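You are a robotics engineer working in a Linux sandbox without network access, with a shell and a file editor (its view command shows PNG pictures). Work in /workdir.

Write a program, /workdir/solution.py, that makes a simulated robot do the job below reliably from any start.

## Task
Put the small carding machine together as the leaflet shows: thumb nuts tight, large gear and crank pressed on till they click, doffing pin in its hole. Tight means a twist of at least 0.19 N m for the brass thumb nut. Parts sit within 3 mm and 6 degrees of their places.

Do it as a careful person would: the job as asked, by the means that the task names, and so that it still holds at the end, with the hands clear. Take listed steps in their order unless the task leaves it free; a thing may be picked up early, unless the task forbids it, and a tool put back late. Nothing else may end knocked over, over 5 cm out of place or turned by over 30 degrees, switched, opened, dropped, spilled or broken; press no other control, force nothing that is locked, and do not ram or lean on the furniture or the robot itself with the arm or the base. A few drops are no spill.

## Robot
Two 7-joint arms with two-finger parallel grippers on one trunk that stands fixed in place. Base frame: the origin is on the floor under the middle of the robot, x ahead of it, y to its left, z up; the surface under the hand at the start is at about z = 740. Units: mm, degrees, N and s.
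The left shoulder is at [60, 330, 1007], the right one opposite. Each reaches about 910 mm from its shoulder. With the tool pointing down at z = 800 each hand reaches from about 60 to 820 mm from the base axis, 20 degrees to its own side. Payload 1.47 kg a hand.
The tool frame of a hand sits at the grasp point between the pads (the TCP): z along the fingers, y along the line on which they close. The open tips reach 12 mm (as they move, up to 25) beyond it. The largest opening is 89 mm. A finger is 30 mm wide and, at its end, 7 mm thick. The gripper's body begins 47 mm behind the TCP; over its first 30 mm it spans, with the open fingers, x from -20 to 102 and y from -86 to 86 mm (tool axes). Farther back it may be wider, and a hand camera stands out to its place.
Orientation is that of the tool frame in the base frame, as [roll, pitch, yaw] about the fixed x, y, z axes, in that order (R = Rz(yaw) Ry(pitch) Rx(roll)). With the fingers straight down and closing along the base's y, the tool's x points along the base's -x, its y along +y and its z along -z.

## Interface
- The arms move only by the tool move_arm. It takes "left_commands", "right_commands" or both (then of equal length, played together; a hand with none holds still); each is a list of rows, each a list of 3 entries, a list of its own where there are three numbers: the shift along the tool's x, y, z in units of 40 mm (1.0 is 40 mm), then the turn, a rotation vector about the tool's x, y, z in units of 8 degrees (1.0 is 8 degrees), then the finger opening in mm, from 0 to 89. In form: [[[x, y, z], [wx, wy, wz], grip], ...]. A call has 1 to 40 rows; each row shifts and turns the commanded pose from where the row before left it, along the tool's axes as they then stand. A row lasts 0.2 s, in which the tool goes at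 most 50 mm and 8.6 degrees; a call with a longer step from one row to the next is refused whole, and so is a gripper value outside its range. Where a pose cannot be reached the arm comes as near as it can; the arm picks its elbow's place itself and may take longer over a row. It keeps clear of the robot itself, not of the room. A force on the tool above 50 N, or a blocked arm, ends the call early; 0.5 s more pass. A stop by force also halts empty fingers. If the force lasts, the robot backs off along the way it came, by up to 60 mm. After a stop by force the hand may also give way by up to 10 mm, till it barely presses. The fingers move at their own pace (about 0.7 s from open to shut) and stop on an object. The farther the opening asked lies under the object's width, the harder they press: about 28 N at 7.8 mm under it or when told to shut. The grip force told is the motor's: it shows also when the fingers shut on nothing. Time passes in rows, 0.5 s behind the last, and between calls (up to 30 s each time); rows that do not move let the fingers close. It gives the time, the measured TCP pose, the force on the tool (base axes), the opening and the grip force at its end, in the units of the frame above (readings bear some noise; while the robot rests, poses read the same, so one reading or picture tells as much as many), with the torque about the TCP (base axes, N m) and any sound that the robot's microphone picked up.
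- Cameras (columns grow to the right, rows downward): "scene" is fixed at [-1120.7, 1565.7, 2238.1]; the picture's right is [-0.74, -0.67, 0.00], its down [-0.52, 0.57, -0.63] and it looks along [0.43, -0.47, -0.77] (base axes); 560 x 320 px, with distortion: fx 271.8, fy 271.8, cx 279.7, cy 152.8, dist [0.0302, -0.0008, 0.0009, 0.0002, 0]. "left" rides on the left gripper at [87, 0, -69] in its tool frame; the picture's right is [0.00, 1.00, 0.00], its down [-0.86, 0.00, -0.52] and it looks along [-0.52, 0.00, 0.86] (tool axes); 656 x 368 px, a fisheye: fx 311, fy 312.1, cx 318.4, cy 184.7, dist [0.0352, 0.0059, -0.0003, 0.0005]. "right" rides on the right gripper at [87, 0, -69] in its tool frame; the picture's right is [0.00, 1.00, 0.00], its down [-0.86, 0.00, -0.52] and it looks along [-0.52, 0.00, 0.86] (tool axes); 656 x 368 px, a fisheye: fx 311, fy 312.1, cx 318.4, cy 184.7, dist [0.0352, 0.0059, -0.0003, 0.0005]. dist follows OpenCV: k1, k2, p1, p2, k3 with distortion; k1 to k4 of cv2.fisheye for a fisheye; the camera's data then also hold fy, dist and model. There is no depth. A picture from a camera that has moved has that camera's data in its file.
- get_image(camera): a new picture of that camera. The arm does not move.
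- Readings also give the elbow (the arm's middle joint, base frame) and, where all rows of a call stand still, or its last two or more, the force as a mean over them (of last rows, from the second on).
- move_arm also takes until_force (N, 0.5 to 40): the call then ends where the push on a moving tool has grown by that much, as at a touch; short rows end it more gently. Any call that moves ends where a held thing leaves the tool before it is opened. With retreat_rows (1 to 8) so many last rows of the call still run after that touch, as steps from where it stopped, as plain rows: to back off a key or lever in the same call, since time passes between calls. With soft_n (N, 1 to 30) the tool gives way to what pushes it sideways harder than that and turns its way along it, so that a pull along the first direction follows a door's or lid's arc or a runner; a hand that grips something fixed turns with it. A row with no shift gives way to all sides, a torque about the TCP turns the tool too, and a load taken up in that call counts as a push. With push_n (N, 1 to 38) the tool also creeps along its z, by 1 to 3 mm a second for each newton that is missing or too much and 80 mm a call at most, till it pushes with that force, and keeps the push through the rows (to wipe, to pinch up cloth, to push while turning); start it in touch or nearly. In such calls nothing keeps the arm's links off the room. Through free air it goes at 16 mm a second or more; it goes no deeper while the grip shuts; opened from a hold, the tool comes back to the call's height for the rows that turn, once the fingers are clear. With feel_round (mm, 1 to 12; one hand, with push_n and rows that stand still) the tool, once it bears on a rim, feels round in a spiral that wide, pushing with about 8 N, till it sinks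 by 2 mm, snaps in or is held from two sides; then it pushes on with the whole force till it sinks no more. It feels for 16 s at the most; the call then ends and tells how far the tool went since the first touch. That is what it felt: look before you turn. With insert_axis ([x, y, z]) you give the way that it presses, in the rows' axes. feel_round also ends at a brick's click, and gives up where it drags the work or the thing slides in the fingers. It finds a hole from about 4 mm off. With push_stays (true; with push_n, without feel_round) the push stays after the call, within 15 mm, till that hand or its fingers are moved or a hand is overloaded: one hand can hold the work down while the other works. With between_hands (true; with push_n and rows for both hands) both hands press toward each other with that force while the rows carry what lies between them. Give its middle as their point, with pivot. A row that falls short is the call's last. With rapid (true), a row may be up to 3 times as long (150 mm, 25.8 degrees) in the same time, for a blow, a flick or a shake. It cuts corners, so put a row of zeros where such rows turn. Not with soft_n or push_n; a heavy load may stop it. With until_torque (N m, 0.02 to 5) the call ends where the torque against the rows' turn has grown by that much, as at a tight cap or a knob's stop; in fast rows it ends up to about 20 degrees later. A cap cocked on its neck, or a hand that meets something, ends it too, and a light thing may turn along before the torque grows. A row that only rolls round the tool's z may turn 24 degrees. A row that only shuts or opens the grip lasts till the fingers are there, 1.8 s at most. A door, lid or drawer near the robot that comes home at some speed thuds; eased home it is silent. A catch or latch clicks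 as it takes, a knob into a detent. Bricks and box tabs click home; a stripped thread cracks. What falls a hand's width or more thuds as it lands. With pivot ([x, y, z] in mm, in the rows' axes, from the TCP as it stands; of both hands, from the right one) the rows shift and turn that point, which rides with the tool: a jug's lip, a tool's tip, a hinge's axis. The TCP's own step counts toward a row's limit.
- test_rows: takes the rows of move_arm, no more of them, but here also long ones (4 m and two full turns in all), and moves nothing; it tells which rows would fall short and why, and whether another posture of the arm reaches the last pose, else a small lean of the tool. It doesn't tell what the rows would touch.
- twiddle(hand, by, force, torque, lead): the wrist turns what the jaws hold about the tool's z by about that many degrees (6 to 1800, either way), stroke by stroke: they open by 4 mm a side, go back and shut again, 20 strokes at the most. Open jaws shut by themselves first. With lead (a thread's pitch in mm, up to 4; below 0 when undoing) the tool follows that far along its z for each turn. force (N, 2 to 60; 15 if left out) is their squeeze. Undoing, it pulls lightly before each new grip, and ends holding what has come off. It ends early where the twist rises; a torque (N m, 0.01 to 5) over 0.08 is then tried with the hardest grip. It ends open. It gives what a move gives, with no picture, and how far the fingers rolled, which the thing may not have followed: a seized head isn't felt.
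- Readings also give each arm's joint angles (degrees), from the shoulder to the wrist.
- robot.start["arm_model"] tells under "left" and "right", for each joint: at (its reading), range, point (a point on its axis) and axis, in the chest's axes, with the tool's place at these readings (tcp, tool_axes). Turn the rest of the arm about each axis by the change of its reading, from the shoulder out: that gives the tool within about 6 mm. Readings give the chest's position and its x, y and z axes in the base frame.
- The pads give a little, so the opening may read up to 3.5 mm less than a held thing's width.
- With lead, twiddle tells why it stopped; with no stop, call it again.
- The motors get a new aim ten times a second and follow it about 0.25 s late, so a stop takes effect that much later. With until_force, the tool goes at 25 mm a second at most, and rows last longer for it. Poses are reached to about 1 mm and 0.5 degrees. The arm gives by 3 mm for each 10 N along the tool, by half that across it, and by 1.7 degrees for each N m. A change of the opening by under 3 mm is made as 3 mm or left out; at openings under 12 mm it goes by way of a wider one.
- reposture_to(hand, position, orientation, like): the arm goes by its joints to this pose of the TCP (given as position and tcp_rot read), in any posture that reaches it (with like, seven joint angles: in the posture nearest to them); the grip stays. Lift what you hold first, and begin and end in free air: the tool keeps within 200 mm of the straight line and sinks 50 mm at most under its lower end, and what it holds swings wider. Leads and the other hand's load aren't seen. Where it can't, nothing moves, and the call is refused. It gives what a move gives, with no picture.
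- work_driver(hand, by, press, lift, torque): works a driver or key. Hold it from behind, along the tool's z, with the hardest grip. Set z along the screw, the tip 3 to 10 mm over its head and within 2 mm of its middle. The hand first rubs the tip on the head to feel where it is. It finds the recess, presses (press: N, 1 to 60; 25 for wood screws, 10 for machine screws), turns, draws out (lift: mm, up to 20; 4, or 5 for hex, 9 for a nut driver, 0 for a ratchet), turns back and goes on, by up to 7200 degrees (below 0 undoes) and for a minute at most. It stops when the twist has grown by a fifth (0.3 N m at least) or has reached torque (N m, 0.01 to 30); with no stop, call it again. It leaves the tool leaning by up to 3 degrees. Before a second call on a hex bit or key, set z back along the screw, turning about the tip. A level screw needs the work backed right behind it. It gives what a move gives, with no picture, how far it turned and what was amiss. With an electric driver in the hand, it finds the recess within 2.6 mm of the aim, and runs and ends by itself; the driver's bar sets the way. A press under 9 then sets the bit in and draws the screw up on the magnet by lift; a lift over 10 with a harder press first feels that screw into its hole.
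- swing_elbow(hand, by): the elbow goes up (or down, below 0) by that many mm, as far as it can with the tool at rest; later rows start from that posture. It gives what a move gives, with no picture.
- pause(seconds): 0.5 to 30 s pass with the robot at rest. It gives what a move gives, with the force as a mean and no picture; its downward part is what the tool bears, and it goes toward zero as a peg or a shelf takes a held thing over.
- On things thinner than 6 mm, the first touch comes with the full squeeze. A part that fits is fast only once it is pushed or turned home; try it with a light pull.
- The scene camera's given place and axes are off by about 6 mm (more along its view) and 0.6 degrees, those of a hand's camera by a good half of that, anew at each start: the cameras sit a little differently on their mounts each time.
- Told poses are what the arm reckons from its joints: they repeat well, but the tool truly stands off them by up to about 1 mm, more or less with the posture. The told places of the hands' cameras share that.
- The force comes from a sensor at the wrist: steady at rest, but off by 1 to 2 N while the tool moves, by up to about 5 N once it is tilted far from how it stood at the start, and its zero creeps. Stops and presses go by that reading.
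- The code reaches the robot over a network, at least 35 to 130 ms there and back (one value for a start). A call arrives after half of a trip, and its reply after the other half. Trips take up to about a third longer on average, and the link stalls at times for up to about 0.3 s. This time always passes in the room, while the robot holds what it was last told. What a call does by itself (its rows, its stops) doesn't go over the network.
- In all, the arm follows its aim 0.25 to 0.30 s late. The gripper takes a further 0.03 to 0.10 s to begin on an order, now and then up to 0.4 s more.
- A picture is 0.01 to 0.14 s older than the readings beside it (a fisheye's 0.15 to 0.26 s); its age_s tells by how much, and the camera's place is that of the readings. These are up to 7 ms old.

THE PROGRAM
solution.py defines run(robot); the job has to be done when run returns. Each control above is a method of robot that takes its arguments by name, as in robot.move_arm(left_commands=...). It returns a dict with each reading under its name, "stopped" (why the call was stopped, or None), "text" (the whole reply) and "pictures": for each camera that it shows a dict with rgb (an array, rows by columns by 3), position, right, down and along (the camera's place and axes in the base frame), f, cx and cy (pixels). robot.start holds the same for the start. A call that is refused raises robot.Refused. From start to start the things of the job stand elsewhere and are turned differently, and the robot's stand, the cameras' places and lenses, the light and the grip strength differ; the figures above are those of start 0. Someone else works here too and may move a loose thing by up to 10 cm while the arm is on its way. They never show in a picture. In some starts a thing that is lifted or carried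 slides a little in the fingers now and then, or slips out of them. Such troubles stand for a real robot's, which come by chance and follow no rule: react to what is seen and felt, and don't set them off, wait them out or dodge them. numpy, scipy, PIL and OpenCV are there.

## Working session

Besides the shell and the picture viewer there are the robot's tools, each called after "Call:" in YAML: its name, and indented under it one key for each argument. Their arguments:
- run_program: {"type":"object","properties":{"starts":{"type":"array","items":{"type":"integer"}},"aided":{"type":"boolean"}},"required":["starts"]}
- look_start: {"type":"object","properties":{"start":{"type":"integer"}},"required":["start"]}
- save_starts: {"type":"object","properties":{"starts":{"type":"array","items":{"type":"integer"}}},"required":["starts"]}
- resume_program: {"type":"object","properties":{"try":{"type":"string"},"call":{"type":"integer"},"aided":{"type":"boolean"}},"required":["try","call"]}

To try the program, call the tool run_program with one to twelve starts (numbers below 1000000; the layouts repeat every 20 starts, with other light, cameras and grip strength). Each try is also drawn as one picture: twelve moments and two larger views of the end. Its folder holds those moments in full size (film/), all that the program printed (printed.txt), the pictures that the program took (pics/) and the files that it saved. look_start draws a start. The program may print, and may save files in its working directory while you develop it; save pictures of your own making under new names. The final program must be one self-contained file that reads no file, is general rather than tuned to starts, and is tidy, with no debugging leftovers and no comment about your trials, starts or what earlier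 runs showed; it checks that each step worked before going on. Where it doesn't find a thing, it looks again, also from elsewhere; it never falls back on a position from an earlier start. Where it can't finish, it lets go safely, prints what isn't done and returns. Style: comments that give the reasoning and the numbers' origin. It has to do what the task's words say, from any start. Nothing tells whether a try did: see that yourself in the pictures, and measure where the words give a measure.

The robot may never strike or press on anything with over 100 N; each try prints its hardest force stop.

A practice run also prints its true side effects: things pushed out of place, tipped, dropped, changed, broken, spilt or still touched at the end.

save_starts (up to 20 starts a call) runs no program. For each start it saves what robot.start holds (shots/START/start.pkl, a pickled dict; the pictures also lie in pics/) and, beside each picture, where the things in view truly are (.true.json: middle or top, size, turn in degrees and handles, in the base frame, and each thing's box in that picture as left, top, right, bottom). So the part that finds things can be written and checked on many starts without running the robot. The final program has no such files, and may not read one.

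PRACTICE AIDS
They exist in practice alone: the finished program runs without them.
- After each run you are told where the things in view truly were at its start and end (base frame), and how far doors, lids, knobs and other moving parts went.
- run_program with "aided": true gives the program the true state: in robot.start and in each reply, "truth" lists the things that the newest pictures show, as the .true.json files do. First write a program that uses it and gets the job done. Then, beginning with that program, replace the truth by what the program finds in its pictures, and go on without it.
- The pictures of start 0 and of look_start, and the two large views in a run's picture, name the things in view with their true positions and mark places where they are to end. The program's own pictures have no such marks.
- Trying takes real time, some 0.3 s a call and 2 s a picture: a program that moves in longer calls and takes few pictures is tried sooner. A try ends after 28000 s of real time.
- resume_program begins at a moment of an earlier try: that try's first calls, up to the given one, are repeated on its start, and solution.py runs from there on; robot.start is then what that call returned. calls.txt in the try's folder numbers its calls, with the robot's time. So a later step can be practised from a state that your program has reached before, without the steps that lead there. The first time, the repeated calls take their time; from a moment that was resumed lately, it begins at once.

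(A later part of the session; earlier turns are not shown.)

```bash
cd /workdir; cat src/10_geometry.py src/20_shapes.py; cat dev/debug.py dev/build.py dev/l.sh dev/v.py dev/par.sh
```

```text
import collections
import functools
import itertools

import cv2
import numpy as np
from scipy import ndimage
from scipy.spatial.transform import Rotation

# ----------------------------------------------------------------------------
# Poses are 4 x 4 matrices in mm; angles are in degrees.
# ----------------------------------------------------------------------------

X, Y, Z = np.eye(3)
TABLE = 740.0


def pose(place=(0, 0, 0), axes=None):
    T = np.eye(4)
    T[:3, 3] = place
    if axes is not None:
        T[:3, :3] = axes
    return T


def shift(x=0.0, y=0.0, z=0.0):
    return pose((x, y, z))


def turn(axis, angle):
    return pose(axes=cv2.Rodrigues(np.radians(angle) * np.asarray(axis, float))[0])


def inverse(T):
    return pose(-T[:3, :3].T @ T[:3, 3], T[:3, :3].T)


def apply(T, points):
    return np.asarray(points, float) @ T[:3, :3].T + T[:3, 3]


def apply_each(poses, points):
    return points @ poses[:, :3, :3].transpose(0, 2, 1) + poses[:, None, :3, 3]


def unit(v):
    v = np.asarray(v, float)
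    return v / (np.linalg.norm(v, axis=-1, keepdims=True) + 1e-12)


def dot(a, b):
    return (a * b).sum(-1)


def moved(T, by):
    """T displaced by a vector in the base frame."""
    return pose(by) @ T


def nudge(x):
    """The pose of a shift x[:3] and a rotation vector x[3:]."""
    return pose(x[:3], cv2.Rodrigues(np.radians(np.asarray(x[3:6], float)))[0])


def rotation_vector(T):
    return Rotation.from_matrix(T[:3, :3]).as_rotvec(degrees=True)


def gap(A, B):
    """Distance and angle between two poses."""
    return np.linalg.norm(A[:3, 3] - B[:3, 3]), np.linalg.norm(rotation_vector(inverse(A) @ B))


def angle_between(a, b):
    return np.degrees(np.arccos(np.clip(dot(unit(a), unit(b)), -1, 1)))


def angle_about(axis, a, b):
    """The turn about axis that takes a to b."""
    return np.degrees(np.arctan2(dot(np.cross(a, b), axis), dot(a, b) - dot(a, axis) * dot(b, axis)))


def between(A, B, share):
    return pose(A[:3, 3] + (B - A)[:3, 3] * share, (A @ turn(rotation_vector(inverse(A) @ B), share))[:3, :3])


def heading(v):
    return np.degrees(np.arctan2(v[..., 1], v[..., 0]))


def wrap(angle):
    return (angle + 180) % 360 - 180


def swing(a, b):
    """The smallest turn that takes direction a to direction b."""
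    axis = np.cross(a, b)
    if np.linalg.norm(axis) < 1e-9:
        axis = np.cross(a, X if abs(unit(a)[0]) < 0.9 else Y)
    return turn(unit(axis), angle_between(a, b))


def standing(x, y, z, yaw=0.0):
    return shift(x, y, z) @ turn(Z, yaw)


DOWN = turn(Y, 180)


def down(x, y, z, yaw=0.0):
    """A tool pose with the fingers down, closing along y turned by yaw; the camera looks along yaw."""
    return standing(x, y, z, yaw) @ DOWN


# ----------------------------------------------------------------------------
# Shapes: unions of boxes and of rods along z. They give the edges that are
# matched in pictures, tell what hides what, and keep the hands off things.
# ----------------------------------------------------------------------------

class Shape:
    def __init__(self, boxes=(), rods=(), holes=(), step=2.5):
        """boxes: (x0, x1, y0, y1, z0, z1); rods: (x, y, radius, z0, z1);
        holes: (x, y, radius, z) of their mouths; step: between the points on edges."""
        self.boxes = np.sort(np.array(boxes, float).reshape(-1, 3, 2), axis=2)
        self.rods = np.array(rods, float).reshape(-1, 5)
        self.holes = np.array(holes, float).reshape(-1, 4)
        self.step = step
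        around = [[(x - r, x + r), (y - r, y + r), (z0, z1)] for x, y, r, z0, z1 in self.rods]
        self.bounds = np.concatenate([self.boxes, np.array(around).reshape(-1, 3, 2)])
        self.low, self.high = self.bounds[..., 0].min(0), self.bounds[..., 1].max(0)
        self.middle = (self.low + self.high) / 2
        self.radius = np.linalg.norm(self.high - self.low) / 2
        self.corners = np.array([c for bound in self.bounds for c in itertools.product(*bound)])

    def _along(self, a, b):
        n = max(2, int(np.linalg.norm(np.subtract(b, a)) / self.step + 0.37))
        return np.asarray(a, float) + (np.arange(n)[:, None] + 0.5) / n * np.subtract(b, a)

    def _ring(self, x, y, r, z):
        n = max(12, int(2 * np.pi * r / self.step))
        t = np.arange(n) * 2 * np.pi / n
        out = np.stack([np.cos(t), np.sin(t), 0 * t], 1)
        return out * r + (x, y, z), out

    def edges(self):
        found = []

        def add_if_creased(points, u, v):
            # At a crease, one or three of the four quadrants round the edge are solid.
            solid = sum(self.distance(points + 0.2 * (i * u + j * v)) < 0 for i in (-1, 1) for j in (-1, 1))
            found.append(np.hstack([points, np.cross(u, v) + 0 * points])[solid % 2 == 1])

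        for box in self.boxes:
            for k in range(3):
                u, v = (k + 1) % 3, (k + 2) % 3
                for at_u, at_v in itertools.product(box[u], box[v]):
                    ends = np.zeros((2, 3))
                    ends[:, k], ends[:, u], ends[:, v] = box[k], at_u, at_v
                    add_if_creased(self._along(*ends), np.eye(3)[u], np.eye(3)[v])
        for x, y, r, z0, z1 in self.rods:
            for z in (z0, z1):
                add_if_creased(*self._ring(x, y, r, z), Z)
        for hole in self.holes:
            points, out = self._ring(*hole)
            found.append(np.hstack([points, np.cross(Z, out)]))
        return np.concatenate(found)

    def skin(self):
        """Points all over the surface, some 4 mm apart."""
        def spread(a, b):
            return np.linspace(a, b, int((b - a) / 4 + 0.37) + 2)
        points = [np.stack(np.meshgrid(*[spread(*side) for side in box]), -1).reshape(-1, 3) for box in self.boxes]
        for x, y, r, z0, z1 in self.rods:
            for z in spread(z0, z1):
                for radius in (spread(0, r) if z in (z0, z1) else [r]):
                    t = np.linspace(0, 2 * np.pi, int(radius * np.pi / 2) + 7)[1:]
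                    points.append(np.stack([x + radius * np.cos(t), y + radius * np.sin(t), z + 0 * t], 1))
        points = np.concatenate(points)
        return points[self.distance(points) > -0.1]

    def distance(self, points):
        """Distance of points from the surface; below zero inside."""
        p = np.ascontiguousarray(np.transpose(points))
        beyond = [np.maximum(box[:, :1] - p, p - box[:, 1:]) for box in self.boxes]
        beyond += [np.array([np.hypot(p[0] - x, p[1] - y) - r, np.maximum(z0 - p[2], p[2] - z1)])
                   for x, y, r, z0, z1 in self.rods]
        return np.min([np.sqrt((np.maximum(d, 0) ** 2).sum(0)) + np.minimum(d.max(0), 0) for d in beyond], 0)

    def hides(self, points, eye, grow=-0.15):
        """Which points lie behind this shape (grown by so much), as seen from eye."""
        hidden = np.zeros(len(points), bool)
        p = np.ascontiguousarray(points.T)
        d = eye[:, None] - p
        d[np.abs(d) < 1e-9] = 1e-9
        for box in self.boxes:
            a, b = (box[:, :1] - grow - p) / d, (box[:, 1:] + grow - p) / d
            hidden |= np.maximum(np.minimum(a, b).max(0), 0) < np.minimum(np.maximum(a, b).min(0), 1)
        flat = d[0] ** 2 + d[1] ** 2
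        for x, y, r, z0, z1 in self.rods:
            u, v = p[0] - x, p[1] - y
            mid = -(u * d[0] + v * d[1]) / flat
            half = np.sqrt(np.maximum(mid ** 2 - (u ** 2 + v ** 2 - (r + grow) ** 2) / flat, 0))
            a, b = (z0 - grow - p[2]) / d[2], (z1 + grow - p[2]) / d[2]
            hidden |= (np.maximum(np.maximum(np.minimum(a, b), mid - half), 0)
                       < np.minimum(np.minimum(np.maximum(a, b), mid + half), 1))
        return hidden

    def outline(self, eye):
        """Rows of (point, direction) along all edges and all rods' sides, as seen from eye."""
        found = [self.edges]
        for x, y, r, z0, z1 in self.rods:
            far = np.hypot(eye[0] - x, eye[1] - y)
            if far > 1.5 * r:
                toward = np.array([eye[0] - x, eye[1] - y, 0]) / far
                for side in (-1, 1):
                    out = toward * r / far + side * np.cross(Z, toward) * np.sqrt(1 - (r / far) ** 2)
                    points = self._along((x, y, z0), (x, y, z1)) + r * out
                    found.append(np.hstack([points, Z + 0 * points]))
        return np.concatenate(found)


def mirrored(boxes, axis):
    """The boxes and their mirror images along one axis."""
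    sign = np.ones(6)
    sign[2 * axis:2 * axis + 2] = -1
    return [*boxes, *(np.array(box) * sign for box in boxes)]


def finger_tip(width):
    """How far the tips reach beyond the TCP. They swing on links 55 mm long, which gives the
    12 mm at the full opening and the 25 mm at most that the robot's data name."""
    return np.sqrt(55 ** 2 - (width / 2 - 9) ** 2) - 30


@functools.lru_cache(maxsize=None)
def hand_shape(width, whole=True):
    """The hand in the tool frame at a given opening, measured with the other hand's camera.
    Unless whole, only what its own camera can see: fingers, links (as steps) and palm."""
    tip, inner = finger_tip(width), width / 2
    finger = [(-15, 15, inner, inner + 7, tip - 44, tip), (-10, 10, inner, inner + 14, tip - 44, tip - 8),
              (-16, 16, inner, inner + 16, -50, tip - 42)]
    joint, knuckle = np.array([inner + 16, tip - 42]), np.array([55 + 0.36 * width, -35 - 0.38 * width])
    for k in (1, 2, 3):
        out, back = joint + (knuckle - joint) * (k / 3, (k - 0.8) / 3)
        finger.append((-12, 12, inner, out, -80, back))
    body = [(-22, 22, -52, 52, -80, -47)]
    if whole:
        body += [(-37, 37, -52, 52, -160, -70), (72, 112, -18, 18, -105, -66), (37, 90, -8, 8, -135, -90),
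                 (-60, -30, -20, 20, -130, -78), (-50, 50, -50, 50, -290, -160)]
    return Shape(mirrored(finger, 1) + body)


class Thing:
    def __init__(self, shape, T, kind=None, worth=0.0):
        self.shape, self.T, self.kind = shape, T, kind
        self.worth = worth  # how well the pictures bore it out
        self.seat = None  # its pose in the frame, once it is built in

    @property
    def middle(self):
        return apply(self.T, self.shape.middle)

    @property
    def top(self):
        return apply(self.T, self.shape.skin)[:, 2].max()


def clearance(shape, T, things, enough=10.0):
    """The least distance between a shape at T and the things, up to enough."""
    least, back = enough, inverse(T)
    for thing in things:
        if shape.distance(apply(back, [thing.middle]))[0] < thing.shape.radius + least:
            points = apply(back @ thing.T, thing.shape.skin).T.copy()
            for bounds in np.stack([shape.low, shape.high], 1)[None], shape.bounds:
                low, high = bounds[..., :1] - max(least, 0), bounds[..., 1:] + max(least, 0)
                points = points[:, ((points > low) & (points < high)).all(1).any(0)]
            if points.size:
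                least = min(least, shape.distance(points.T).min())
    return least


# ---- development only ----
import pickle as _pk, base64 as _b64, time as _time, zlib as _zl, traceback as _tb
_LOG=open('log.txt','w'); _PICS=open('pics.stream','wb'); _N=[globals().get('_N0',0)]; _NP=[0]; _JOB=[]; _T0=_time.time()
def _f(x):
    if isinstance(x,np.ndarray) and x.shape==(4,4): return f'<{np.round(x[:3,3],1).tolist()} hx{heading(x[:3,0]):.1f} z{np.round(x[:3,2],3).tolist()}>'
    if isinstance(x,(np.ndarray,float,np.floating)): return np.round(x,2).tolist()
    if isinstance(x,(list,tuple)) and x and isinstance(x[0],(float,np.floating)): return np.round(x,2).tolist()
    return x
def log(*a): print(' '.join(str(_f(x)) for x in a).replace(', ',','),file=_LOG,flush=True)
class _Spy:
    def __init__(s,robot): s._r=robot; s.start=robot.start; s.Refused=robot.Refused
    def __getattr__(s,name):
        def call(**k):
            _N[0]+=1
            try: r=getattr(s._r,name)(**k)
            except s.Refused as e: log(f'  #{_N[0]} {name} REFUSED',e); raise
            side=k.get('hand') or k.get('camera') or ('right' if 'right_commands' in k and 'left_commands' not in k else 'left' if 'left_commands' in k else getattr(s,'_side') if '_side' in s.__dict__ else 'left')
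            s._side=side
            opts={a:(len(b) if 'commands' in a else _f(b)) for a,b in k.items() if a not in('hand','camera','position','orientation','like','insert_axis')}
            extra=[l for l in r['text'].split('\n') if l and not l.startswith(('left_','right_','chest','t:','stops so far')) and 'joints allow' not in l]
            if name in('get_image',): log(f'  #{_N[0]} image {side} P{_NP[0]}')
            elif side+'_position' in r: log(f'  #{_N[0]} t{r["t"]:.0f} {side[0]} {name[:5]}',*[f'{a[:7]}={b}' for a,b in opts.items()],r[side+'_position'],r[side+'_tcp_rot'],'F',r[side+'_ft_force'],'M',r[side+'_wrist_torque'],'w',r[side+'_width'],r[side+'_grip_force'],'q',[round(q) for q in r[side+'_joint angles']],'ely',round(r[side+'_elbow'][1]),*[e.replace('stopped in row','STOP').replace('the force on the tool changed by as much as was asked; the commanded pose now lies on the row','touch').replace("'s line, as far along as the tool got",'')[:260] for e in extra])
            else: log(f'  #{_N[0]} {name}',*extra)
            return r
        return call
def _spylook(s):
    data=s.robot.get_image(camera=s.side)['pictures'][s.side]; c=dict(data); c['rgb']=cv2.imencode('.png',data['rgb'])[1]; j=_JOB[0]
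    c.update(tcp=(s.T[:3,3],s.T[:3,:3]),hand=s.side,width=s.width,mount=s.mount,tint=s.tint,call=_N[0],things=[(t.kind.name,t.T,t.seat is not None) for t in j.things],held=j.things.index(s.held) if s.held in j.things else None)
    _pk.dump(c,_PICS); _PICS.flush(); p=Picture(data,s.T,s.width,s.mount,s.tint); p.number=_NP[0]; _NP[0]+=1
    return p
Arm.look=_spylook
def checkpoint(job,step):
    st=dict(things=[(t.kind.name,t.T,t.seat,t.worth) for t in job.things],room=job.room.__dict__,known=job.frame_known_to and job.frame_known_to.side,
        arms={a.side:dict(mount=a.mount,grip=a.grip,tint=a.tint) for a in job.arms},step=step,call=_N[0])
    _pk.dump(st,open(f'state_{_N[0]}.pkl','wb')); log(f'== STEP {step} {"frame" if step==0 else "end" if step>len(SEATS) else SEATS[step-1].name} call {_N[0]} real {_time.time()-_T0:.0f} cpu {_time.process_time():.0f}')
def restore(job,st):
    job.things=[]
    for n,T,seat,w in st['things']: t=Thing(KINDS[n].shape,T,KINDS[n],w); t.seat=seat; job.things.append(t)
    job.frame,job.trays=job.things[0],job.things[1:3]; job.room=Room.__new__(Room); job.room.__dict__.update(st['room'])
    for a in job.arms: a.__dict__.update(st['arms'][a.side])
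    job.frame_known_to={a.side:a for a in job.arms}.get(st['known']); return st['step']
def _trace(cls,name,after,before=None):
    f=getattr(cls,name)
    def g(s,*a,**k):
        b=before(s,*a) if before else None; r=f(s,*a,**k); after(s,r,b,*a); return r
    setattr(cls,name,g)
def _d(A,B): return np.r_[A[:3,3]-B[:3,3],rotation_vector(A@inverse(B))].round(1)
_trace(Inspector,'refit',lambda s,r,b,t,P,*a: log('refit',t.kind.name,r,t.T,'by',_d(t.T,b),'w',t.worth,[worth(t.kind,t.T,[p],s.others(t)) for p in P]),lambda s,t,*a:t.T)
_trace(Inspector,'fit_frame',lambda s,r,b,arm,P: log('frame',arm.side,r,s.frame.T,'by',_d(s.frame.T,b),'w',s.frame.worth),lambda s,*a:s.frame.T)
_trace(Inspector,'find_parts',lambda s,r,b,*a: [log('found',t.kind.name,t.T,t.worth) for t in s.things if t.seat is None]+[log('mount',a.mount[:3,3],rotation_vector(a.mount)) for a in s.arms]+[log('room',s.room.low,s.room.high,s.room.foot.min())])
def _hold(s,r,b,arm):
    D=arm.hold@inverse(b); p=[0,0,finger_tip(arm.width)-5]; bl=r.blinds.pop(); ag=[agreement(arm.held.shape,arm.T@h,[r]) for h in (b,arm.hold)]; r.blinds.append(bl)
    log('hold',arm.held.kind.name,apply(D,p)-p,rotation_vector(D),'agree',ag,'frame',agreement(FRAME,s.frame.T,[r],s.others(s.frame)))
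_trace(Assembler,'check_hold',_hold,lambda s,arm:arm.hold)
_trace(Assembler,'fetch',lambda s,r,b,seat: log('fetched',seat.name,r.arm.side,'final',r.final,'tilt',tilt_of(r.arm.T),'goal',r.goal))
_ins=Assembler.insert
def _insert(s,seat,move):
    arm=move.arm; rd=arm.read; last=[None]
    def read(reply):
        r=rd(reply)
        if arm.held:
            d=_d(inverse(s.frame.T)@arm.held.T,inverse(s.frame.T)@move.goal)
            if np.linalg.norm(d[:3])<seat.lead+12: log('     rel',d)
        return r
    arm.read=read
    try: return _ins(s,seat,move)
    finally: del arm.read
Assembler.insert=_insert
_conf=Assembler.confirm
def _confirm(s,arm,t,seat,E):
    global worth
    w=worth
    def spy(k,T,P,o): v=w(k,T,P,o); log('confirm',k.name,_d(inverse(s.frame.T)@T,inverse(s.frame.T)@E),'w',v); return v
    worth=spy
    try: return _conf(s,arm,t,seat,E)
    finally: worth=w
Assembler.confirm=_confirm
_print=print
def print(*a,**k):
    if 'file' in k: return _print(*a,**k)
    log('!!',*a); _print(f'#{_N[0]}',*[str(x)[:150] for x in a])
def run(robot):
    robot=_Spy(robot); job=Assembler([Arm(robot,'left'),Arm(robot,'right')]); _JOB.append(job)
    steps=[job.turn_frame]+[functools.partial(job.build,seat) for seat in SEATS]; k=0
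    try:
        if _STATE: k=restore(job,_pk.loads(_zl.decompress(_b64.b64decode(_STATE))))
        else: job.survey()
        while k<min(len(steps),globals().get('_UNTIL',99)):
            checkpoint(job,k); job.attempt(steps[k]); k+=1
        checkpoint(job,k); print('done',k)
        for a in job.arms: job.park(a)
    except (Trouble,robot.Refused) as e: print('STOPPED at step',k,e)
    except Exception: log(_tb.format_exc()); print('CRASH',_tb.format_exc()[-140:])
"""build.py [--final] [--from RUNDIR CALL] extra.py..."""
import sys,glob,pickle,base64,zlib,os
os.chdir('/workdir'); a=sys.argv[1:]
src=''.join(open(f).read().rstrip('\n')+'\n\n\n' for f in sorted(glob.glob('src/*.py')))
if a[:1]==['--final']: out=src.rstrip('\n')+'\n'
else:
    out=src
    if a[:1]==['--from']:
        d=glob.glob(f'runs/{a[1]}*')[0]
        out+=f"_N0={a[2]}\n_STATE='{base64.b64encode(zlib.compress(open(f'{d}/state_{a[2]}.pkl','rb').read())).decode()}'\n"; a=a[3:]
    else: out+='_STATE=None\n'
    if a[:1]==['--until']: out+=f'_UNTIL={a[1]}\n'; a=a[2:]
    out+=open('dev/debug.py').read()+''.join(open(f).read() for f in a)
compile(out,'s','exec'); open('solution.py','w').write(out); print(len(out.split('\n')),'lines')
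#!/bin/bash
# l.sh RUN FROM TO : log lines between two call numbers, compact
f=$(ls -d /workdir/runs/$1*|head -1)/log.txt
awk -v a=$2 -v b=$3 '{ if (match($0,/^  #[0-9]+/)) n=substr($0,4,RLENGTH-3)+0; if (n>=a && n<=b) print }' $f | sed -e 's/move_ [a-z_]*=/mv/' -e 's/; the commanded pose is now the measured one//' -e 's/ (\(left\|right\) hand)//' -e 's/\.0\b//g' | if [ -z "$4" ]; then sed -e 's/ M \[[^]]*\]//' -e 's/ ely -*[0-9]*//' | grep -v ' image '; else cat; fi | cut -c1-${W:-230}
"""v.py RUN p1 p2 ... : pictures with the believed things drawn in -> tmp/a.png"""
exec(open('/workdir/dev/lib.py').read())
a=sys.argv[1:]; ims=[]; S=None; draw=True; z=float(os.environ.get('Z',0.98))
for x in a:
    if x=='raw': draw=False; continue
    if 'start' in x: S=stream(x); continue
    c=S[int(x)]; p=topic(c); th=[Thing(KINDS[n].shape,T) for n,T,s in c['things']]
    items=[(t.shape,t.T) for t,(n,_,_) in zip(th,c['things']) if n!='tray'] if draw else []
    im=np.clip(p.raw,0,255).astype(np.uint8)[:,:,::-1].copy(); im=cv2.resize(im,None,fx=z,fy=z,interpolation=cv2.INTER_CUBIC)
    for sh,T in items:
        for u,v in (p.outline(sh,T,th)[2]+.5)*z-.5: cv2.circle(im,(int(u*16),int(v*16)),6,(255,255,0),-1,cv2.LINE_AA,4)
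    cv2.putText(im,f'P{x} #{c["call"]}',(4,14),0,.5,(0,0,255),2); ims.append(im)
sheet(ims,'tmp/a.png',min(len(ims),int(os.environ.get('C',2))))
#!/bin/bash
# par.sh script : runs it on the 20 layouts, two at a time
export OMP_NUM_THREADS=1 OPENBLAS_NUM_THREADS=1
python3 $1 0 1 2 3 4 5 6 7 8 9 > tmp/o1 2>&1 & python3 $1 10 11 12 13 14 15 16 17 18 19 > tmp/o2 2>&1; wait; cat tmp/o1 tmp/o2
```

```bash
cd /workdir; cat src/30_pictures.py src/35_search.py
```

```text
# ----------------------------------------------------------------------------
# Pictures, and fitting shapes to the edges in them.
# ----------------------------------------------------------------------------

CLEAR_EDGE = 12.0  # colour change per pixel from which an edge counts in full; grain makes about 3
WIDE_REACH = 30  # pixels: some 20 mm from the usual viewing distance
TABLE_TINT = np.array([-0.07, -0.09, 0.0])  # the table's log(R/G), log(B/G) against those of grey


def tints(rgb):
    """log(R/G), log(B/G) and log(G); the offset keeps grain in dark pixels from counting."""
    red, green, blue = np.moveaxis(np.log(rgb + 8), -1, 0)
    return np.stack([red - green, blue - green, green], -1)


def table_tint(pictures):
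    """The tint of the greenest quarter of what the pictures show between the arms."""
    grid = plan_grid((350, -500), (750, 500), 6, TABLE).reshape(-1, 3)
    seen = np.concatenate([tints(p.sample(p.project(grid[p.shows(grid)])[None])[0]) for p in pictures])
    seen = seen[seen[:, 2] > np.median(seen[:, 2]) - 0.5]
    greenness = -3 * seen[:, 0] - seen[:, 1]
    return np.median(seen[greenness > np.percentile(greenness, 75)], 0)


def plan_grid(low, high, cell, z):
    x, y = np.meshgrid(np.arange(low[0], high[0], cell), np.arange(low[1], high[1], cell), indexing="ij")
    return np.stack([x, y, z + 0 * x], -1)


class Picture:
    def __init__(self, data, tool, width, mount, tint):
        """tool, width: the hand's pose and opening; mount: the true camera in the told one's frame;
        tint: the table's, as this camera shows it."""
        self.rgb = cv2.GaussianBlur(data["rgb"].astype(np.float32), (0, 0), 0.6)
        axes = np.array([data["right"], data["down"], data["along"]], float).T
        self.told = pose(data["position"], Rotation.from_matrix(axes).as_matrix())
        self.focal = np.array([data["f"], data["fy"]])
        self.centre = np.array([data["cx"], data["cy"]])
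        self.dist = data["dist"]
        self.blinds = [Thing(hand_shape(round(width), whole=False), tool)]  # the hand, and then what it carries
        self.tint, self.painted = tint, {}
        self.remount(mount)

    def remount(self, mount):
        self.camera = self.told @ mount
        self.eye = self.camera[:3, 3]

    def _stretch(self, angle):
        k, t = self.dist, angle ** 2
        return 1 + t * (k[0] + t * (k[1] + t * (k[2] + t * k[3])))

    def project(self, points, camera=None):
        camera = self.camera if camera is None else camera
        p = (np.asarray(points, float) - camera[:3, 3]) @ camera[:3, :3]
        r = np.hypot(p[..., 0], p[..., 1]) + 1e-9
        angle = np.minimum(np.arctan2(r, p[..., 2]), 1.6)
        return self.centre + self.focal * p[..., :2] * (angle * self._stretch(angle) / r)[..., None]

    def ray(self, pixels):
        p = (np.asarray(pixels, float) - self.centre) / self.focal
        angle = r = np.linalg.norm(p, axis=-1, keepdims=True) + 1e-9
        for _ in range(6):
            angle = r / self._stretch(angle)
        return np.concatenate([p / r * np.sin(angle), np.cos(angle)], -1) @ self.camera[:3, :3].T

    def at_height(self, pixels, z):
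        ray = self.ray(pixels)
        return self.eye + ray * (z - self.eye[2]) / np.minimum(ray[..., 2:], -1e-3)

    def inside(self, pixels, margin=4):
        """Within the picture, and short of the lens's dark corners."""
        size = np.array(self.rgb.shape[1::-1])
        return (((pixels > margin) & (pixels < size - 1 - margin)).all(-1)
                & (np.linalg.norm((pixels - self.centre) / self.focal, axis=-1) < 1.05))

    def sample(self, pixels, image=None):
        pixels = pixels.astype(np.float32)
        return cv2.remap(self.rgb if image is None else image, pixels[..., 0], pixels[..., 1],
                         cv2.INTER_LINEAR, borderMode=cv2.BORDER_REPLICATE)

    def looks_like(self, paint):
        """For each pixel, how well it goes with this paint, from 0 to 1. Where red is
        overexposed, the surface may be redder than it shows."""
        if paint not in self.painted:
            red, blue, lightness = np.moveaxis(tints(self.rgb) - (self.tint - TABLE_TINT).astype(np.float32), -1, 0)
            red = red + np.float32([0, 0.3, 0.6])[:, None, None] * (self.rgb[..., 0] > 245)
            values = np.degrees(np.arctan2(-blue, red)), np.hypot(red, blue), lightness
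            fades = 6, 0.25 * max(paint.saturation[0], 0.1), 0.12
            beyond = [(value - np.clip(value, *span)) / fade for value, span, fade in zip(values, paint, fades)]
            self.painted[paint] = np.exp(-sum(b ** 2 for b in beyond)).max(0)
        return self.painted[paint]

    def shows(self, points, others=()):
        """Which points are in view: hidden neither by the hand nor by the other things."""
        seen = self.inside(self.project(points))
        rays = unit(points - self.eye)
        for thing in [*self.blinds, *others]:
            way = thing.middle - self.eye
            doubt = seen & (way @ way - (rays @ way) ** 2 < thing.shape.radius ** 2)
            if doubt.any():
                back, grow = inverse(thing.T), 1.0 if thing in self.blinds else -0.15
                seen[doubt] = ~thing.shape.hides(apply(back, points[doubt]), apply(back, self.eye), grow)
        return seen

    def shows_of(self, grid, others=()):
        """The same for a plan grid; every third point each way tells enough."""
        coarse = grid[1::3, 1::3]
        seen = self.shows(coarse.reshape(-1, 3), others).reshape(coarse.shape[:2])
        return cv2.resize(np.float32(seen), grid.shape[1::-1])

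    def outline(self, shape, T, others=()):
        """The shape's edge points in view: their rows in shape.outline, places in the shape's frame,
        pixels, and unit normals in the picture."""
        edges = shape.outline(apply(inverse(T), self.eye))
        rows = np.flatnonzero(self.shows(apply(T, edges[:, :3]), [Thing(shape, T), *others]))
        points = edges[rows, :3]
        pixels = self.project(apply(T, points))
        along = unit(self.project(apply(T, points + 0.1 * edges[rows, 3:])) - pixels)
        return rows, points, pixels, along[:, ::-1] * (1, -1)

    def peaks(self, pixels, normals, reach):
        """Along each normal, in half pixels from -reach to reach: how steep an edge peaks there
        (else 0), and its exact offset."""
        offsets = np.arange(-reach - 1, reach + 1.01, 0.5)
        across = pixels[:, None] + normals[:, None] * offsets[:, None]
        along = (normals[:, ::-1] * (1, -1))[:, None]
        profile = sum(self.sample(across + along * k) for k in (-1, 0, 1)) / 3
        slope = np.linalg.norm(profile[:, 2:] - profile[:, :-2], axis=2)
        before, here, after = slope[:, :-2], slope[:, 1:-1], slope[:, 2:]
        peak = (here >= before) & (here > after)
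        return here * peak, offsets[2:-2] + 0.25 * peak * (before - after) / np.minimum(before - 2 * here + after, -1e-6)

    def find_edges(self, pixels, normals, reach):
        """The offset along each normal of the likeliest edge within reach, and its steepness."""
        steepness, offsets = self.peaks(pixels, normals, reach)
        best = np.arange(len(pixels)), np.argmax(np.sqrt(steepness) * np.exp(-(offsets / reach) ** 2), 1)
        return offsets[best], steepness[best]

    def match(self, pixels, normals, reach):
        """Offsets to the edges, and weights that play down faint and far ones."""
        offsets, steepness = self.find_edges(pixels, normals, reach)
        return offsets, np.minimum(steepness / CLEAR_EDGE, 1) ** 2 / (1 + (3 * offsets / reach) ** 2)


def best_change(peaks, J, slack, x):
    """Search widely for the change of x that puts most edge points on peaks; J tells how each
    point moves with it. Keeps the best guesses and scatters round them, ever more narrowly."""
    random = np.random.default_rng(0)
    pick = random.permutation(len(J))[:500]
    peaks, J = np.minimum(peaks[pick] / CLEAR_EDGE, 1).astype(np.float32) ** 2, J[pick]
    guesses = np.vstack([0 * x, 1.3 * slack * random.normal(size=(2500, len(x))) - x])
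    for blur in (2.5, 2.0, 1.5, 1.2, 1.0, 0.8):
        worth = np.zeros_like(peaks)
        for k in range(-int(4 * blur), int(4 * blur) + 1):
            worth = np.maximum(worth, np.roll(peaks, k, 1) * np.exp(-(k / 2 / blur) ** 2))
        worth[:, [0, -1]] = 0
        column = np.clip(2 * J @ guesses.T + peaks.shape[1] / 2, 0, peaks.shape[1] - 1).astype(int)
        score = np.take_along_axis(worth, column, 1).sum(0) - (((x + guesses) / slack) ** 2).sum(1)
        best = guesses[np.argsort(-score)[:40]]
        scatter = np.linalg.cholesky(np.linalg.inv(J.T @ J / len(J) * (2.5 / blur) ** 2 + np.diag((3 / slack) ** 2)))
        guesses = np.vstack([best, best.repeat(20, 0) + random.normal(size=(800, len(x))) @ scatter.T])
    return best[0]


def align(sightings, x, slack, searches):
    """Change the numbers x, which are expected within slack of zero, till the shapes' edges lie on
    those in the pictures. A sighting is a picture, a shape, its pose as a function of x, and the
    things that may hide it. Gives x and the spread that is left in it."""
    slack = spread = np.maximum(slack, 1e-3)
    for reach in [WIDE_REACH] * searches + [2.5, 2, 1.5]:
        J, found = [], []
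        for picture, shape, place, others in sightings:
            T = place(x)
            _, points, pixels, normals = picture.outline(shape, T, others)
            if len(points):
                varied = np.array([apply(place(x + dx), points) for dx in 1e-3 * np.eye(len(x))])
                J.append(((picture.project(varied) - pixels) * normals).sum(2).T / 1e-3)
                found.append(picture.peaks(pixels, normals, reach)[0] if reach == WIDE_REACH
                             else np.stack(picture.match(pixels, normals, reach), 1))
        if not J:
            break
        J, found = np.concatenate(J), np.concatenate(found)
        if reach == WIDE_REACH:
            x = x + best_change(found, J, slack, x)
        else:
            offsets, weights = found.T
            H = J.T @ (J * weights[:, None]) + np.diag(slack ** -2.0)
            x = x + np.linalg.solve(H, J.T @ (weights * offsets) - x / slack ** 2)
            spread = np.sqrt(np.diag(np.linalg.inv(H)))
    return x, spread


def fit(shape, expected, pictures, slack, pivot=None, others=(), searches=1):
    """The pose near the expected one at which the shape fits the pictures best. slack tells how far
    off it may be: three shifts and three turns in the pivot's frame (else at its middle, in base axes)."""
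    pivot = pose(apply(expected, shape.middle)) if pivot is None else pivot
    local = inverse(pivot) @ expected

    def place(x):
        return pivot @ nudge(x) @ local
    return place(align([(picture, shape, place, others) for picture in pictures], np.zeros(6), slack, searches)[0])


def calibrate(pictures, things, others, searches):
    """Find how a camera truly sits on its mount, from things that stand flat at known heights and
    are seen from all sides. Moves the things and the pictures' cameras; gives the mount."""
    def place(x, k, picture):
        T = things[k].T @ standing(x[6 + 3 * k], x[7 + 3 * k], 0, x[8 + 3 * k])
        return T if picture is None else picture.camera @ inverse(nudge(x)) @ inverse(picture.camera) @ T

    sightings = [(picture, thing.shape, functools.partial(place, k=k, picture=picture),
                  [other for other in others if other is not thing])
                 for k, thing in enumerate(things) for picture in pictures]
    slack = np.r_[2, 2, 4, 0.4, 0.4, 0.4, np.tile((3, 3, 1.5), len(things))]
    x, _ = align(sightings, 0 * slack, slack, searches)
    for k, thing in enumerate(things):
        thing.T = place(x, k, None)
    mount = inverse(pictures[0].told) @ pictures[0].camera @ nudge(x)
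    for picture in pictures:
        picture.remount(mount)
    return mount


def agreement(shape, T, pictures, others=()):
    """The share of the shape's edges in view that the pictures bear out."""
    found = [np.zeros(3)]
    for picture in pictures:
        _, _, pixels, normals = picture.outline(shape, T, others)
        if len(pixels):
            offsets, steepness = picture.find_edges(pixels, normals, 2)
            found.append(np.minimum(steepness / CLEAR_EDGE, 1) * np.exp(-offsets ** 2))
    return np.concatenate(found).mean()


def plan_view(pictures, paint, grid, others=()):
    """For each point of a grid, how well the pictures agree that there is this paint. What lies
    higher or lower falls on other points in each picture, so the geometric mean thins it out;
    one added vote against does the same for points that few pictures show."""
    total, count = np.full(grid.shape[:2], np.log(0.1)), np.ones(grid.shape[:2])
    for picture in pictures:
        seen = picture.shows_of(grid, others)
        total += seen * np.log(0.1 + picture.sample(picture.project(grid), picture.looks_like(paint)))
        count += seen
    return np.exp(total / count) - 0.1
# ----------------------------------------------------------------------------
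# Searching for things: their paint in a plan view gives guesses, their edges decide.
# ----------------------------------------------------------------------------

def bare_table(pictures, grid):
    """From 0 to 1, whether some picture shows the table's green at each point of the grid."""
    return np.minimum(sum(p.shows_of(grid) * p.sample(p.project(grid), p.looks_like(GREEN)) for p in pictures), 1)


def stencil(shape, T, cell, blur):
    """Weights for a plan view, about the shape's middle: plus on its outline from above, minus on a
    band round it that starts beyond the view's blur."""
    half = int((shape.radius + 2 * blur + 6) / cell) + 1
    grid = plan_grid((-half * cell,) * 2, ((half + 0.5) * cell,) * 2, cell, -500) + apply(T, shape.middle)
    covered = shape.hides(apply(inverse(T), grid.reshape(-1, 3)), apply(inverse(T), 1e6 * Z)).reshape(grid.shape[:2])
    away = cv2.distanceTransform(np.uint8(~covered), cv2.DIST_L2, 3) * cell
    band = (away > blur) & (away < 2 * blur + 2 + cell)
    return np.float32(covered / covered.sum() - band / band.sum())


def guesses(kind, rest, pictures, low, high, others):
    """Likely poses of a thing that lies in this way between the corners low and high, the best first."""
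    cell = np.clip(kind.painted.radius / 25, 2, 5)
    weights = stencil(kind.painted, rest, cell, 3 if kind.paint else 12)
    heights = apply(rest, kind.painted.skin)[:, 2]
    around = (kind.period or 1) if abs(rest[2, 2]) > 0.99 else 360
    found = []
    for floor in TABLE + np.array(kind.floors):
        if kind.paint:  # upper faces are lit and show the paint best
            grid = plan_grid(low, high, cell, floor + 0.75 * heights.max() + 0.25 * heights.min())
            view = np.float32(plan_view(pictures, kind.paint, grid, others))
            for other in others:
                view[other.shape.distance(apply(inverse(other.T), grid.reshape(-1, 3))).reshape(view.shape) < 2] = 0
        else:
            grid = plan_grid(low, high, cell, floor)
            view = np.float32(1 - bare_table(pictures, grid))
        # Steps of yaw that move the thing's ends by 8 mm leave less than the edge fit can make up.
        for yaw in np.linspace(0, around, int(np.radians(around) * kind.shape.radius / 8) + 1, endpoint=False):
            spin = cv2.getRotationMatrix2D((len(weights) // 2,) * 2, yaw, 1)
            score = cv2.filter2D(view, -1, cv2.warpAffine(weights, spin, weights.shape), borderType=cv2.BORDER_REPLICATE)
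            peaks = (score == cv2.dilate(score, np.ones((9, 9)))) & (score > max(0.02, 0.2 * score.max()))
            found += [(value, x, y, floor, yaw) for value, (x, y, _) in zip(score[peaks], grid[peaks])]
    centred = moved(rest, -apply(rest, kind.painted.middle) * (1, 1, 0))
    return (standing(*guess[1:]) @ centred for guess in sorted(found, reverse=True))


def best_views(pictures, point, others, count):
    """The pictures that show a point from nearest."""
    seeing = [p for p in pictures if p.inside(p.project(point), 15) and p.shows(point[None], others)[0]]
    return sorted(seeing, key=lambda p: np.linalg.norm(p.eye - point))[:count]


def paint_share(kind, T, pictures, others=()):
    """How much of what the thing would show of its painted part has that paint."""
    found = [np.zeros(1)]
    for picture in pictures:
        points = apply(T, kind.painted.skin[::1 + len(kind.painted.skin) // 300])
        points = points[picture.shows(points, [Thing(kind.shape, T), *others])]
        if len(points):
            found.append(picture.sample(picture.project(points)[None], picture.looks_like(kind.paint))[0])
    return np.concatenate(found).mean()


def worth(kind, T, pictures, others):
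    """How well the pictures bear out this pose, by its edges and its paint."""
    edges = agreement(kind.shape, T, pictures, others)
    if kind.telling:
        edges = 0.7 * edges + 0.3 * agreement(kind.telling, T, pictures, [*others, Thing(kind.painted, T)])
    return edges * (0.5 + 0.5 * paint_share(kind, T, pictures, others)) if kind.paint else edges


def settle(kind, T, pictures, others):
    """Fit a thing from a rough guess: paint tells least along a thing's length, and a turn may
    move its ends by some 6 mm. Trays and the frame stand flat on the table."""
    size = kind.shape.high - kind.shape.low
    turns = np.minimum(np.degrees(12 / np.sqrt(size @ size - size ** 2)), 15)
    slack = np.r_[3 + 0.06 * size, turns] if kind.paint else np.r_[5, 5, 0, 0, 0, turns[2]]
    return fit(kind.shape, T, pictures, slack, T @ pose(kind.shape.middle), others)


def candidates(kind, rest, pictures, low, high, others):
    """Things fitted from the best guesses, each with its worth."""
    tried = []
    for T in guesses(kind, rest, pictures, low, high, others):
        if not any(np.less(kind.deviation(T, U), (10, np.degrees(13 / kind.shape.radius))).all() for U in tried):
            tried.append(T)
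            views = best_views(pictures, apply(T, kind.shape.middle), (), 4 if kind.paint else 6)
            T = settle(kind, T, views, others)
            # What one picture alone shows may be any other thing at another depth.
            yield Thing(kind.shape, T, kind, worth(kind, T, views, others) * min(1, 0.3 + 0.35 * len(views)))


def overlaps(thing, other):
    return (clearance(thing.shape, thing.T, [other], 0) < -3
            or np.mean(other.shape.distance(apply(inverse(other.T) @ thing.T, thing.shape.skin[::5])) < 1) > 0.45)


def search(kind, count, pictures, low, high, others, known=()):
    """So many things of a kind, as far as there are any between the corners low and high: those
    that the pictures bear out best and that lie neither in each other nor in the others. The known
    ones compete too."""
    def preference(thing):
        # A plain underside matches the outline as well as the top does, so it has to win clearly.
        return thing.worth * (1.15 if angle_between(thing.T[2, :3], kind.rests[0][2, :3]) < 60 else 1)

    pool, found = list(known), list(known)
    for rest in kind.rests:
        for tries, new in enumerate(itertools.islice(candidates(kind, rest, pictures, low, high, others), 28 + 4 * count)):
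            if not any(overlaps(new, other) for other in others):
                pool.append(new)
            found = []
            for thing in sorted(pool, key=preference, reverse=True):
                if len(found) < count and all(np.linalg.norm((thing.middle - other.middle)[:2]) > 12
                                              and not overlaps(thing, other) for other in found):
                    found.append(thing)
            if tries > 2 + count and len(found) == count and all(thing.worth > kind.sure for thing in found):
                return found
    return found
```

```bash
cd /workdir; for s in 60 63 69 74; do echo "--- $s"; grep -n "== STEP" runs/020_start$s/log.txt | head -3; done; W=260 dev/l.sh 020_start63 50 75 1 | grep -v image
```

```text
--- 60
80:== STEP 0 frame call 52 real 163 cpu 43
105:== STEP 1 block call 74 real 243 cpu 45
135:== STEP 2 block call 95 real 295 cpu 47
--- 63
79:== STEP 0 frame call 51 real 133 cpu 17
--- 69
77:== STEP 0 frame call 49 real 142 cpu 22
101:== STEP 1 block call 70 real 216 cpu 24
--- 74
80:== STEP 0 frame call 52 real 134 cpu 16
104:== STEP 1 block call 73 real 201 cpu 18
135:== STEP 2 block call 94 real 261 cpu 19
  #50 t95 r mv8 [375,-260,949.9] [179.9,-0.1,139.8] F [0,-0.1,0.2] M [0.02,0,-0.01] w 88.7 0.2 q [45,-32,-29,146,-17,64,-112] ely -433
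found frame <[434,-0.5,740] hx-162.4 z[0,-0,1]> 0.55
found tray <[431.5,315.9,740] hx0.1 z[0,-0,1]> 0.62
found tray <[445.1,-280.3,740] hx176.8 z[-0,0,1]> 0.44
found drum <[522,-345.6,799.1] hx-93.3 z[-0.998,0.057,-0.003]> 0.46
found large gear <[351.7,-216.7,746.2] hx0 z[-0.001,-0.002,1]> 0.67
found small gear <[370.4,-361.5,745.7] hx-0 z[0.007,0.009,1]> 0.67
found roller <[529.1,-219.6,766.5] hx-93.3 z[-0.998,0.057,-0.008]> 0.43
found crank <[303.5,-334.9,745.3] hx-97.6 z[0.012,0.023,1]> 0.68
found pan <[540.9,244.9,745.6] hx-89.7 z[0.008,0.005,1]> 0.67
found brush <[518.9,329.9,746.8] hx90.1 z[0.001,0.007,1]> 0.68
found rail <[532.8,455.2,740.9] hx0.4 z[0.005,-0.007,1]> 0.69
found rail <[527.6,387.4,751.6] hx7.4 z[-0.044,-0.011,0.999]> 0.63
found rack <[422.3,241.5,746.1] hx0.2 z[-0.014,0.008,1]> 0.58
found pin <[422.1,208.6,745.2] hx0 z[0.034,-0.029,0.999]> 0.45
found post <[421.9,280.6,760] hx0 z[0.001,0.003,1]> 0.53
found post <[422.2,244.7,759.6] hx0 z[-0,0.001,1]> 0.53
found nut <[276.8,416.9,746.9] hx0 z[0.068,-0.009,0.998]> 0.72
found nut <[365.6,199.7,746.3] hx-0.1 z[0.031,0.098,0.995]> 0.64
found nut <[315.2,270.5,745.7] hx-0 z[0.034,0.015,0.999]> 0.62
found nut <[292.8,317.7,745.8] hx0 z[0.038,0.008,0.999]> 0.61
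found block <[401.7,320.7,745.9] hx90.3 z[0.003,-0.001,1]> 0.62
found block <[382.1,272.8,745.8] hx22.6 z[-0.003,-0.001,1]> 0.59
found block <[301.1,214.1,745] hx90.8 z[0.016,0.059,0.998]> 0.56
found block <[346.6,320.5,745.4] hx89.9 z[0.002,0.011,1]> 0.53
mount [0.11,-0.22,-1.44] [-0.2,0.02,-0.19]
mount [4.54,2.36,1.49] [-0.3,-0.13,-0.28]
room [225,-625] [1045,630] 665
== STEP 0 frame call 51 real 133 cpu 17
  #52 t114 r mv7 [433.4,-0.7,949.8] [-179.9,-0.1,126.5] F [0.5,-0.3,-0.1] M [0.04,0.09,-0.01] w 88.7 0 q [57,7,-16,112,2,62,-87] ely -268
  #54 t120 r mv23 [433.4,-1.1,949.7] [-179.8,-0.1,-43.5] F [0.4,-0.2,0.2] M [0.02,0.05,0] w 88.7 0 q [68,7,-28,113,4,61,82] ely -264
frame right True <[433.9,-0.7,740] hx-162.3 z[0,-0,1]> by [-0.1,-0.2,-0,0,0,0] w 0.75
  #56 t125 r mv21 [483.7,14.2,873.9] [179.9,0.3,107.6] F [0.4,-0.2,0] M [0.02,0.06,0] w 37.1 0.1 q [48,20,-10,107,4,53,-71] ely -224
  #58 t127 r mv6 [481.9,15.3,815.7] [-179.8,0,107.5] F [0.7,-0.3,0.1] M [0.05,0.1,0] w 37.1 0 q [47,26,-9,110,6,46,-72] ely -208
  #59 t129 r mv7 until_f=5 [483.6,15.2,794.3] [-179.8,0,107.5] F [0,0,-0.1] M [-0.01,0,0] w 37.1 0 q [47,28,-8,110,6,43,-72] ely -201
  #60 t130 r mv2 [483.9,15.3,794.5] [-179.8,0,107.9] F [1.3,0.6,0] M [0.11,0.04,-0.05] w 16.7 28.2 q [47,28,-8,110,6,43,-73] ely -201
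  #61 t133 r mv9 [473.2,9.4,811.3] [174.2,0,107.4] F [3.9,-0.9,-11.1] M [0.2,0.44,0.07] w 17.3 28.3 q [50,22,-10,118,2,35,-69] ely -217
  #62 t134 r mv4 [476,14,825.1] [172,-0.1,107.8] F [-1.3,-1,-16.7] M [0.08,-0.55,-0.03] w 16.7 28.2 q [50,20,-10,119,1,34,-68] ely -222
!! Trying again,as the right arm did not get through: out of reach.
  #63 t138 r mv13 until_f=11 [485,17.1,795.8] [179.6,-0.1,107.7] F [1.3,-3,-8.9] M [0.15,0.12,0.11] w 16.7 27.8 q [48,28,-10,110,6,42,-73] ely -200
  #64 t140 r mv2 [485.4,17.4,796.6] [179.6,-0.1,107.7] F [0.4,0,0.1] M [-0.02,0.06,0] w 22.8 0.1 q [48,28,-9,110,6,42,-73] ely -200
  #65 t141 r mv5 [485,17.3,838.7] [179.7,-0.1,107.7] F [0.2,0.2,-0.5] M [-0.03,0.03,-0.01] w 22.8 0 q [48,24,-10,108,5,48,-72] ely -213
  #66 t142 r mv2 [485,18.1,841.7] [179.7,-0.1,107.7] F [0.5,0,0.1] M [-0.02,0.08,-0.01] w 22.8 0.1 q [48,23,-10,108,5,48,-72] ely -214
  #67 t148 r mv4 [433.9,0.4,949.5] [180,-0.1,126.6] F [0.6,-0.1,-0.3] M [0,0.1,0] w 22.8 0.1 q [48,6,-6,112,1,61,-86] ely -271
  #69 t154 r mv23 [434.2,0.9,949.5] [-179.8,0,-43.5] F [0.5,-0.2,0] M [0.01,0.08,0] w 22.8 0 q [52,6,-11,112,1,61,84] ely -269
frame right True <[434.8,1.3,740] hx-162.4 z[0,-0,1]> by [0.2,0.6,-0,0,0,-0.2] w 0.7
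  #71 t159 r mv21 [484.1,16.4,873.4] [179.9,0.3,107.6] F [1,-0.3,-0.2] M [0.04,0.15,0] w 36.7 0 q [40,20,0,106,0,53,-68] ely -234
  #73 t161 r mv6 [483.3,16.4,815.6] [-179.6,0,107.5] F [0.1,0.2,-0.1] M [-0.03,0.02,0] w 36.7 0.2 q [41,26,-2,109,1,46,-69] ely -217
  #74 t163 r mv7 until_f=5 [484,17.4,794.6] [179.7,-0.1,107.5] F [0.7,-0.4,0] M [0.05,0.1,0] w 36.7 0.1 q [41,28,-2,110,1,42,-69] ely -211
  #75 t165 r mv2 [484.6,17.3,794.6] [179.6,-0.1,107.6] F [2.9,0.5,0.3] M [0.02,0.05,0.15] w 16.7 28.6 q [41,28,-2,110,1,42,-69] ely -211
```

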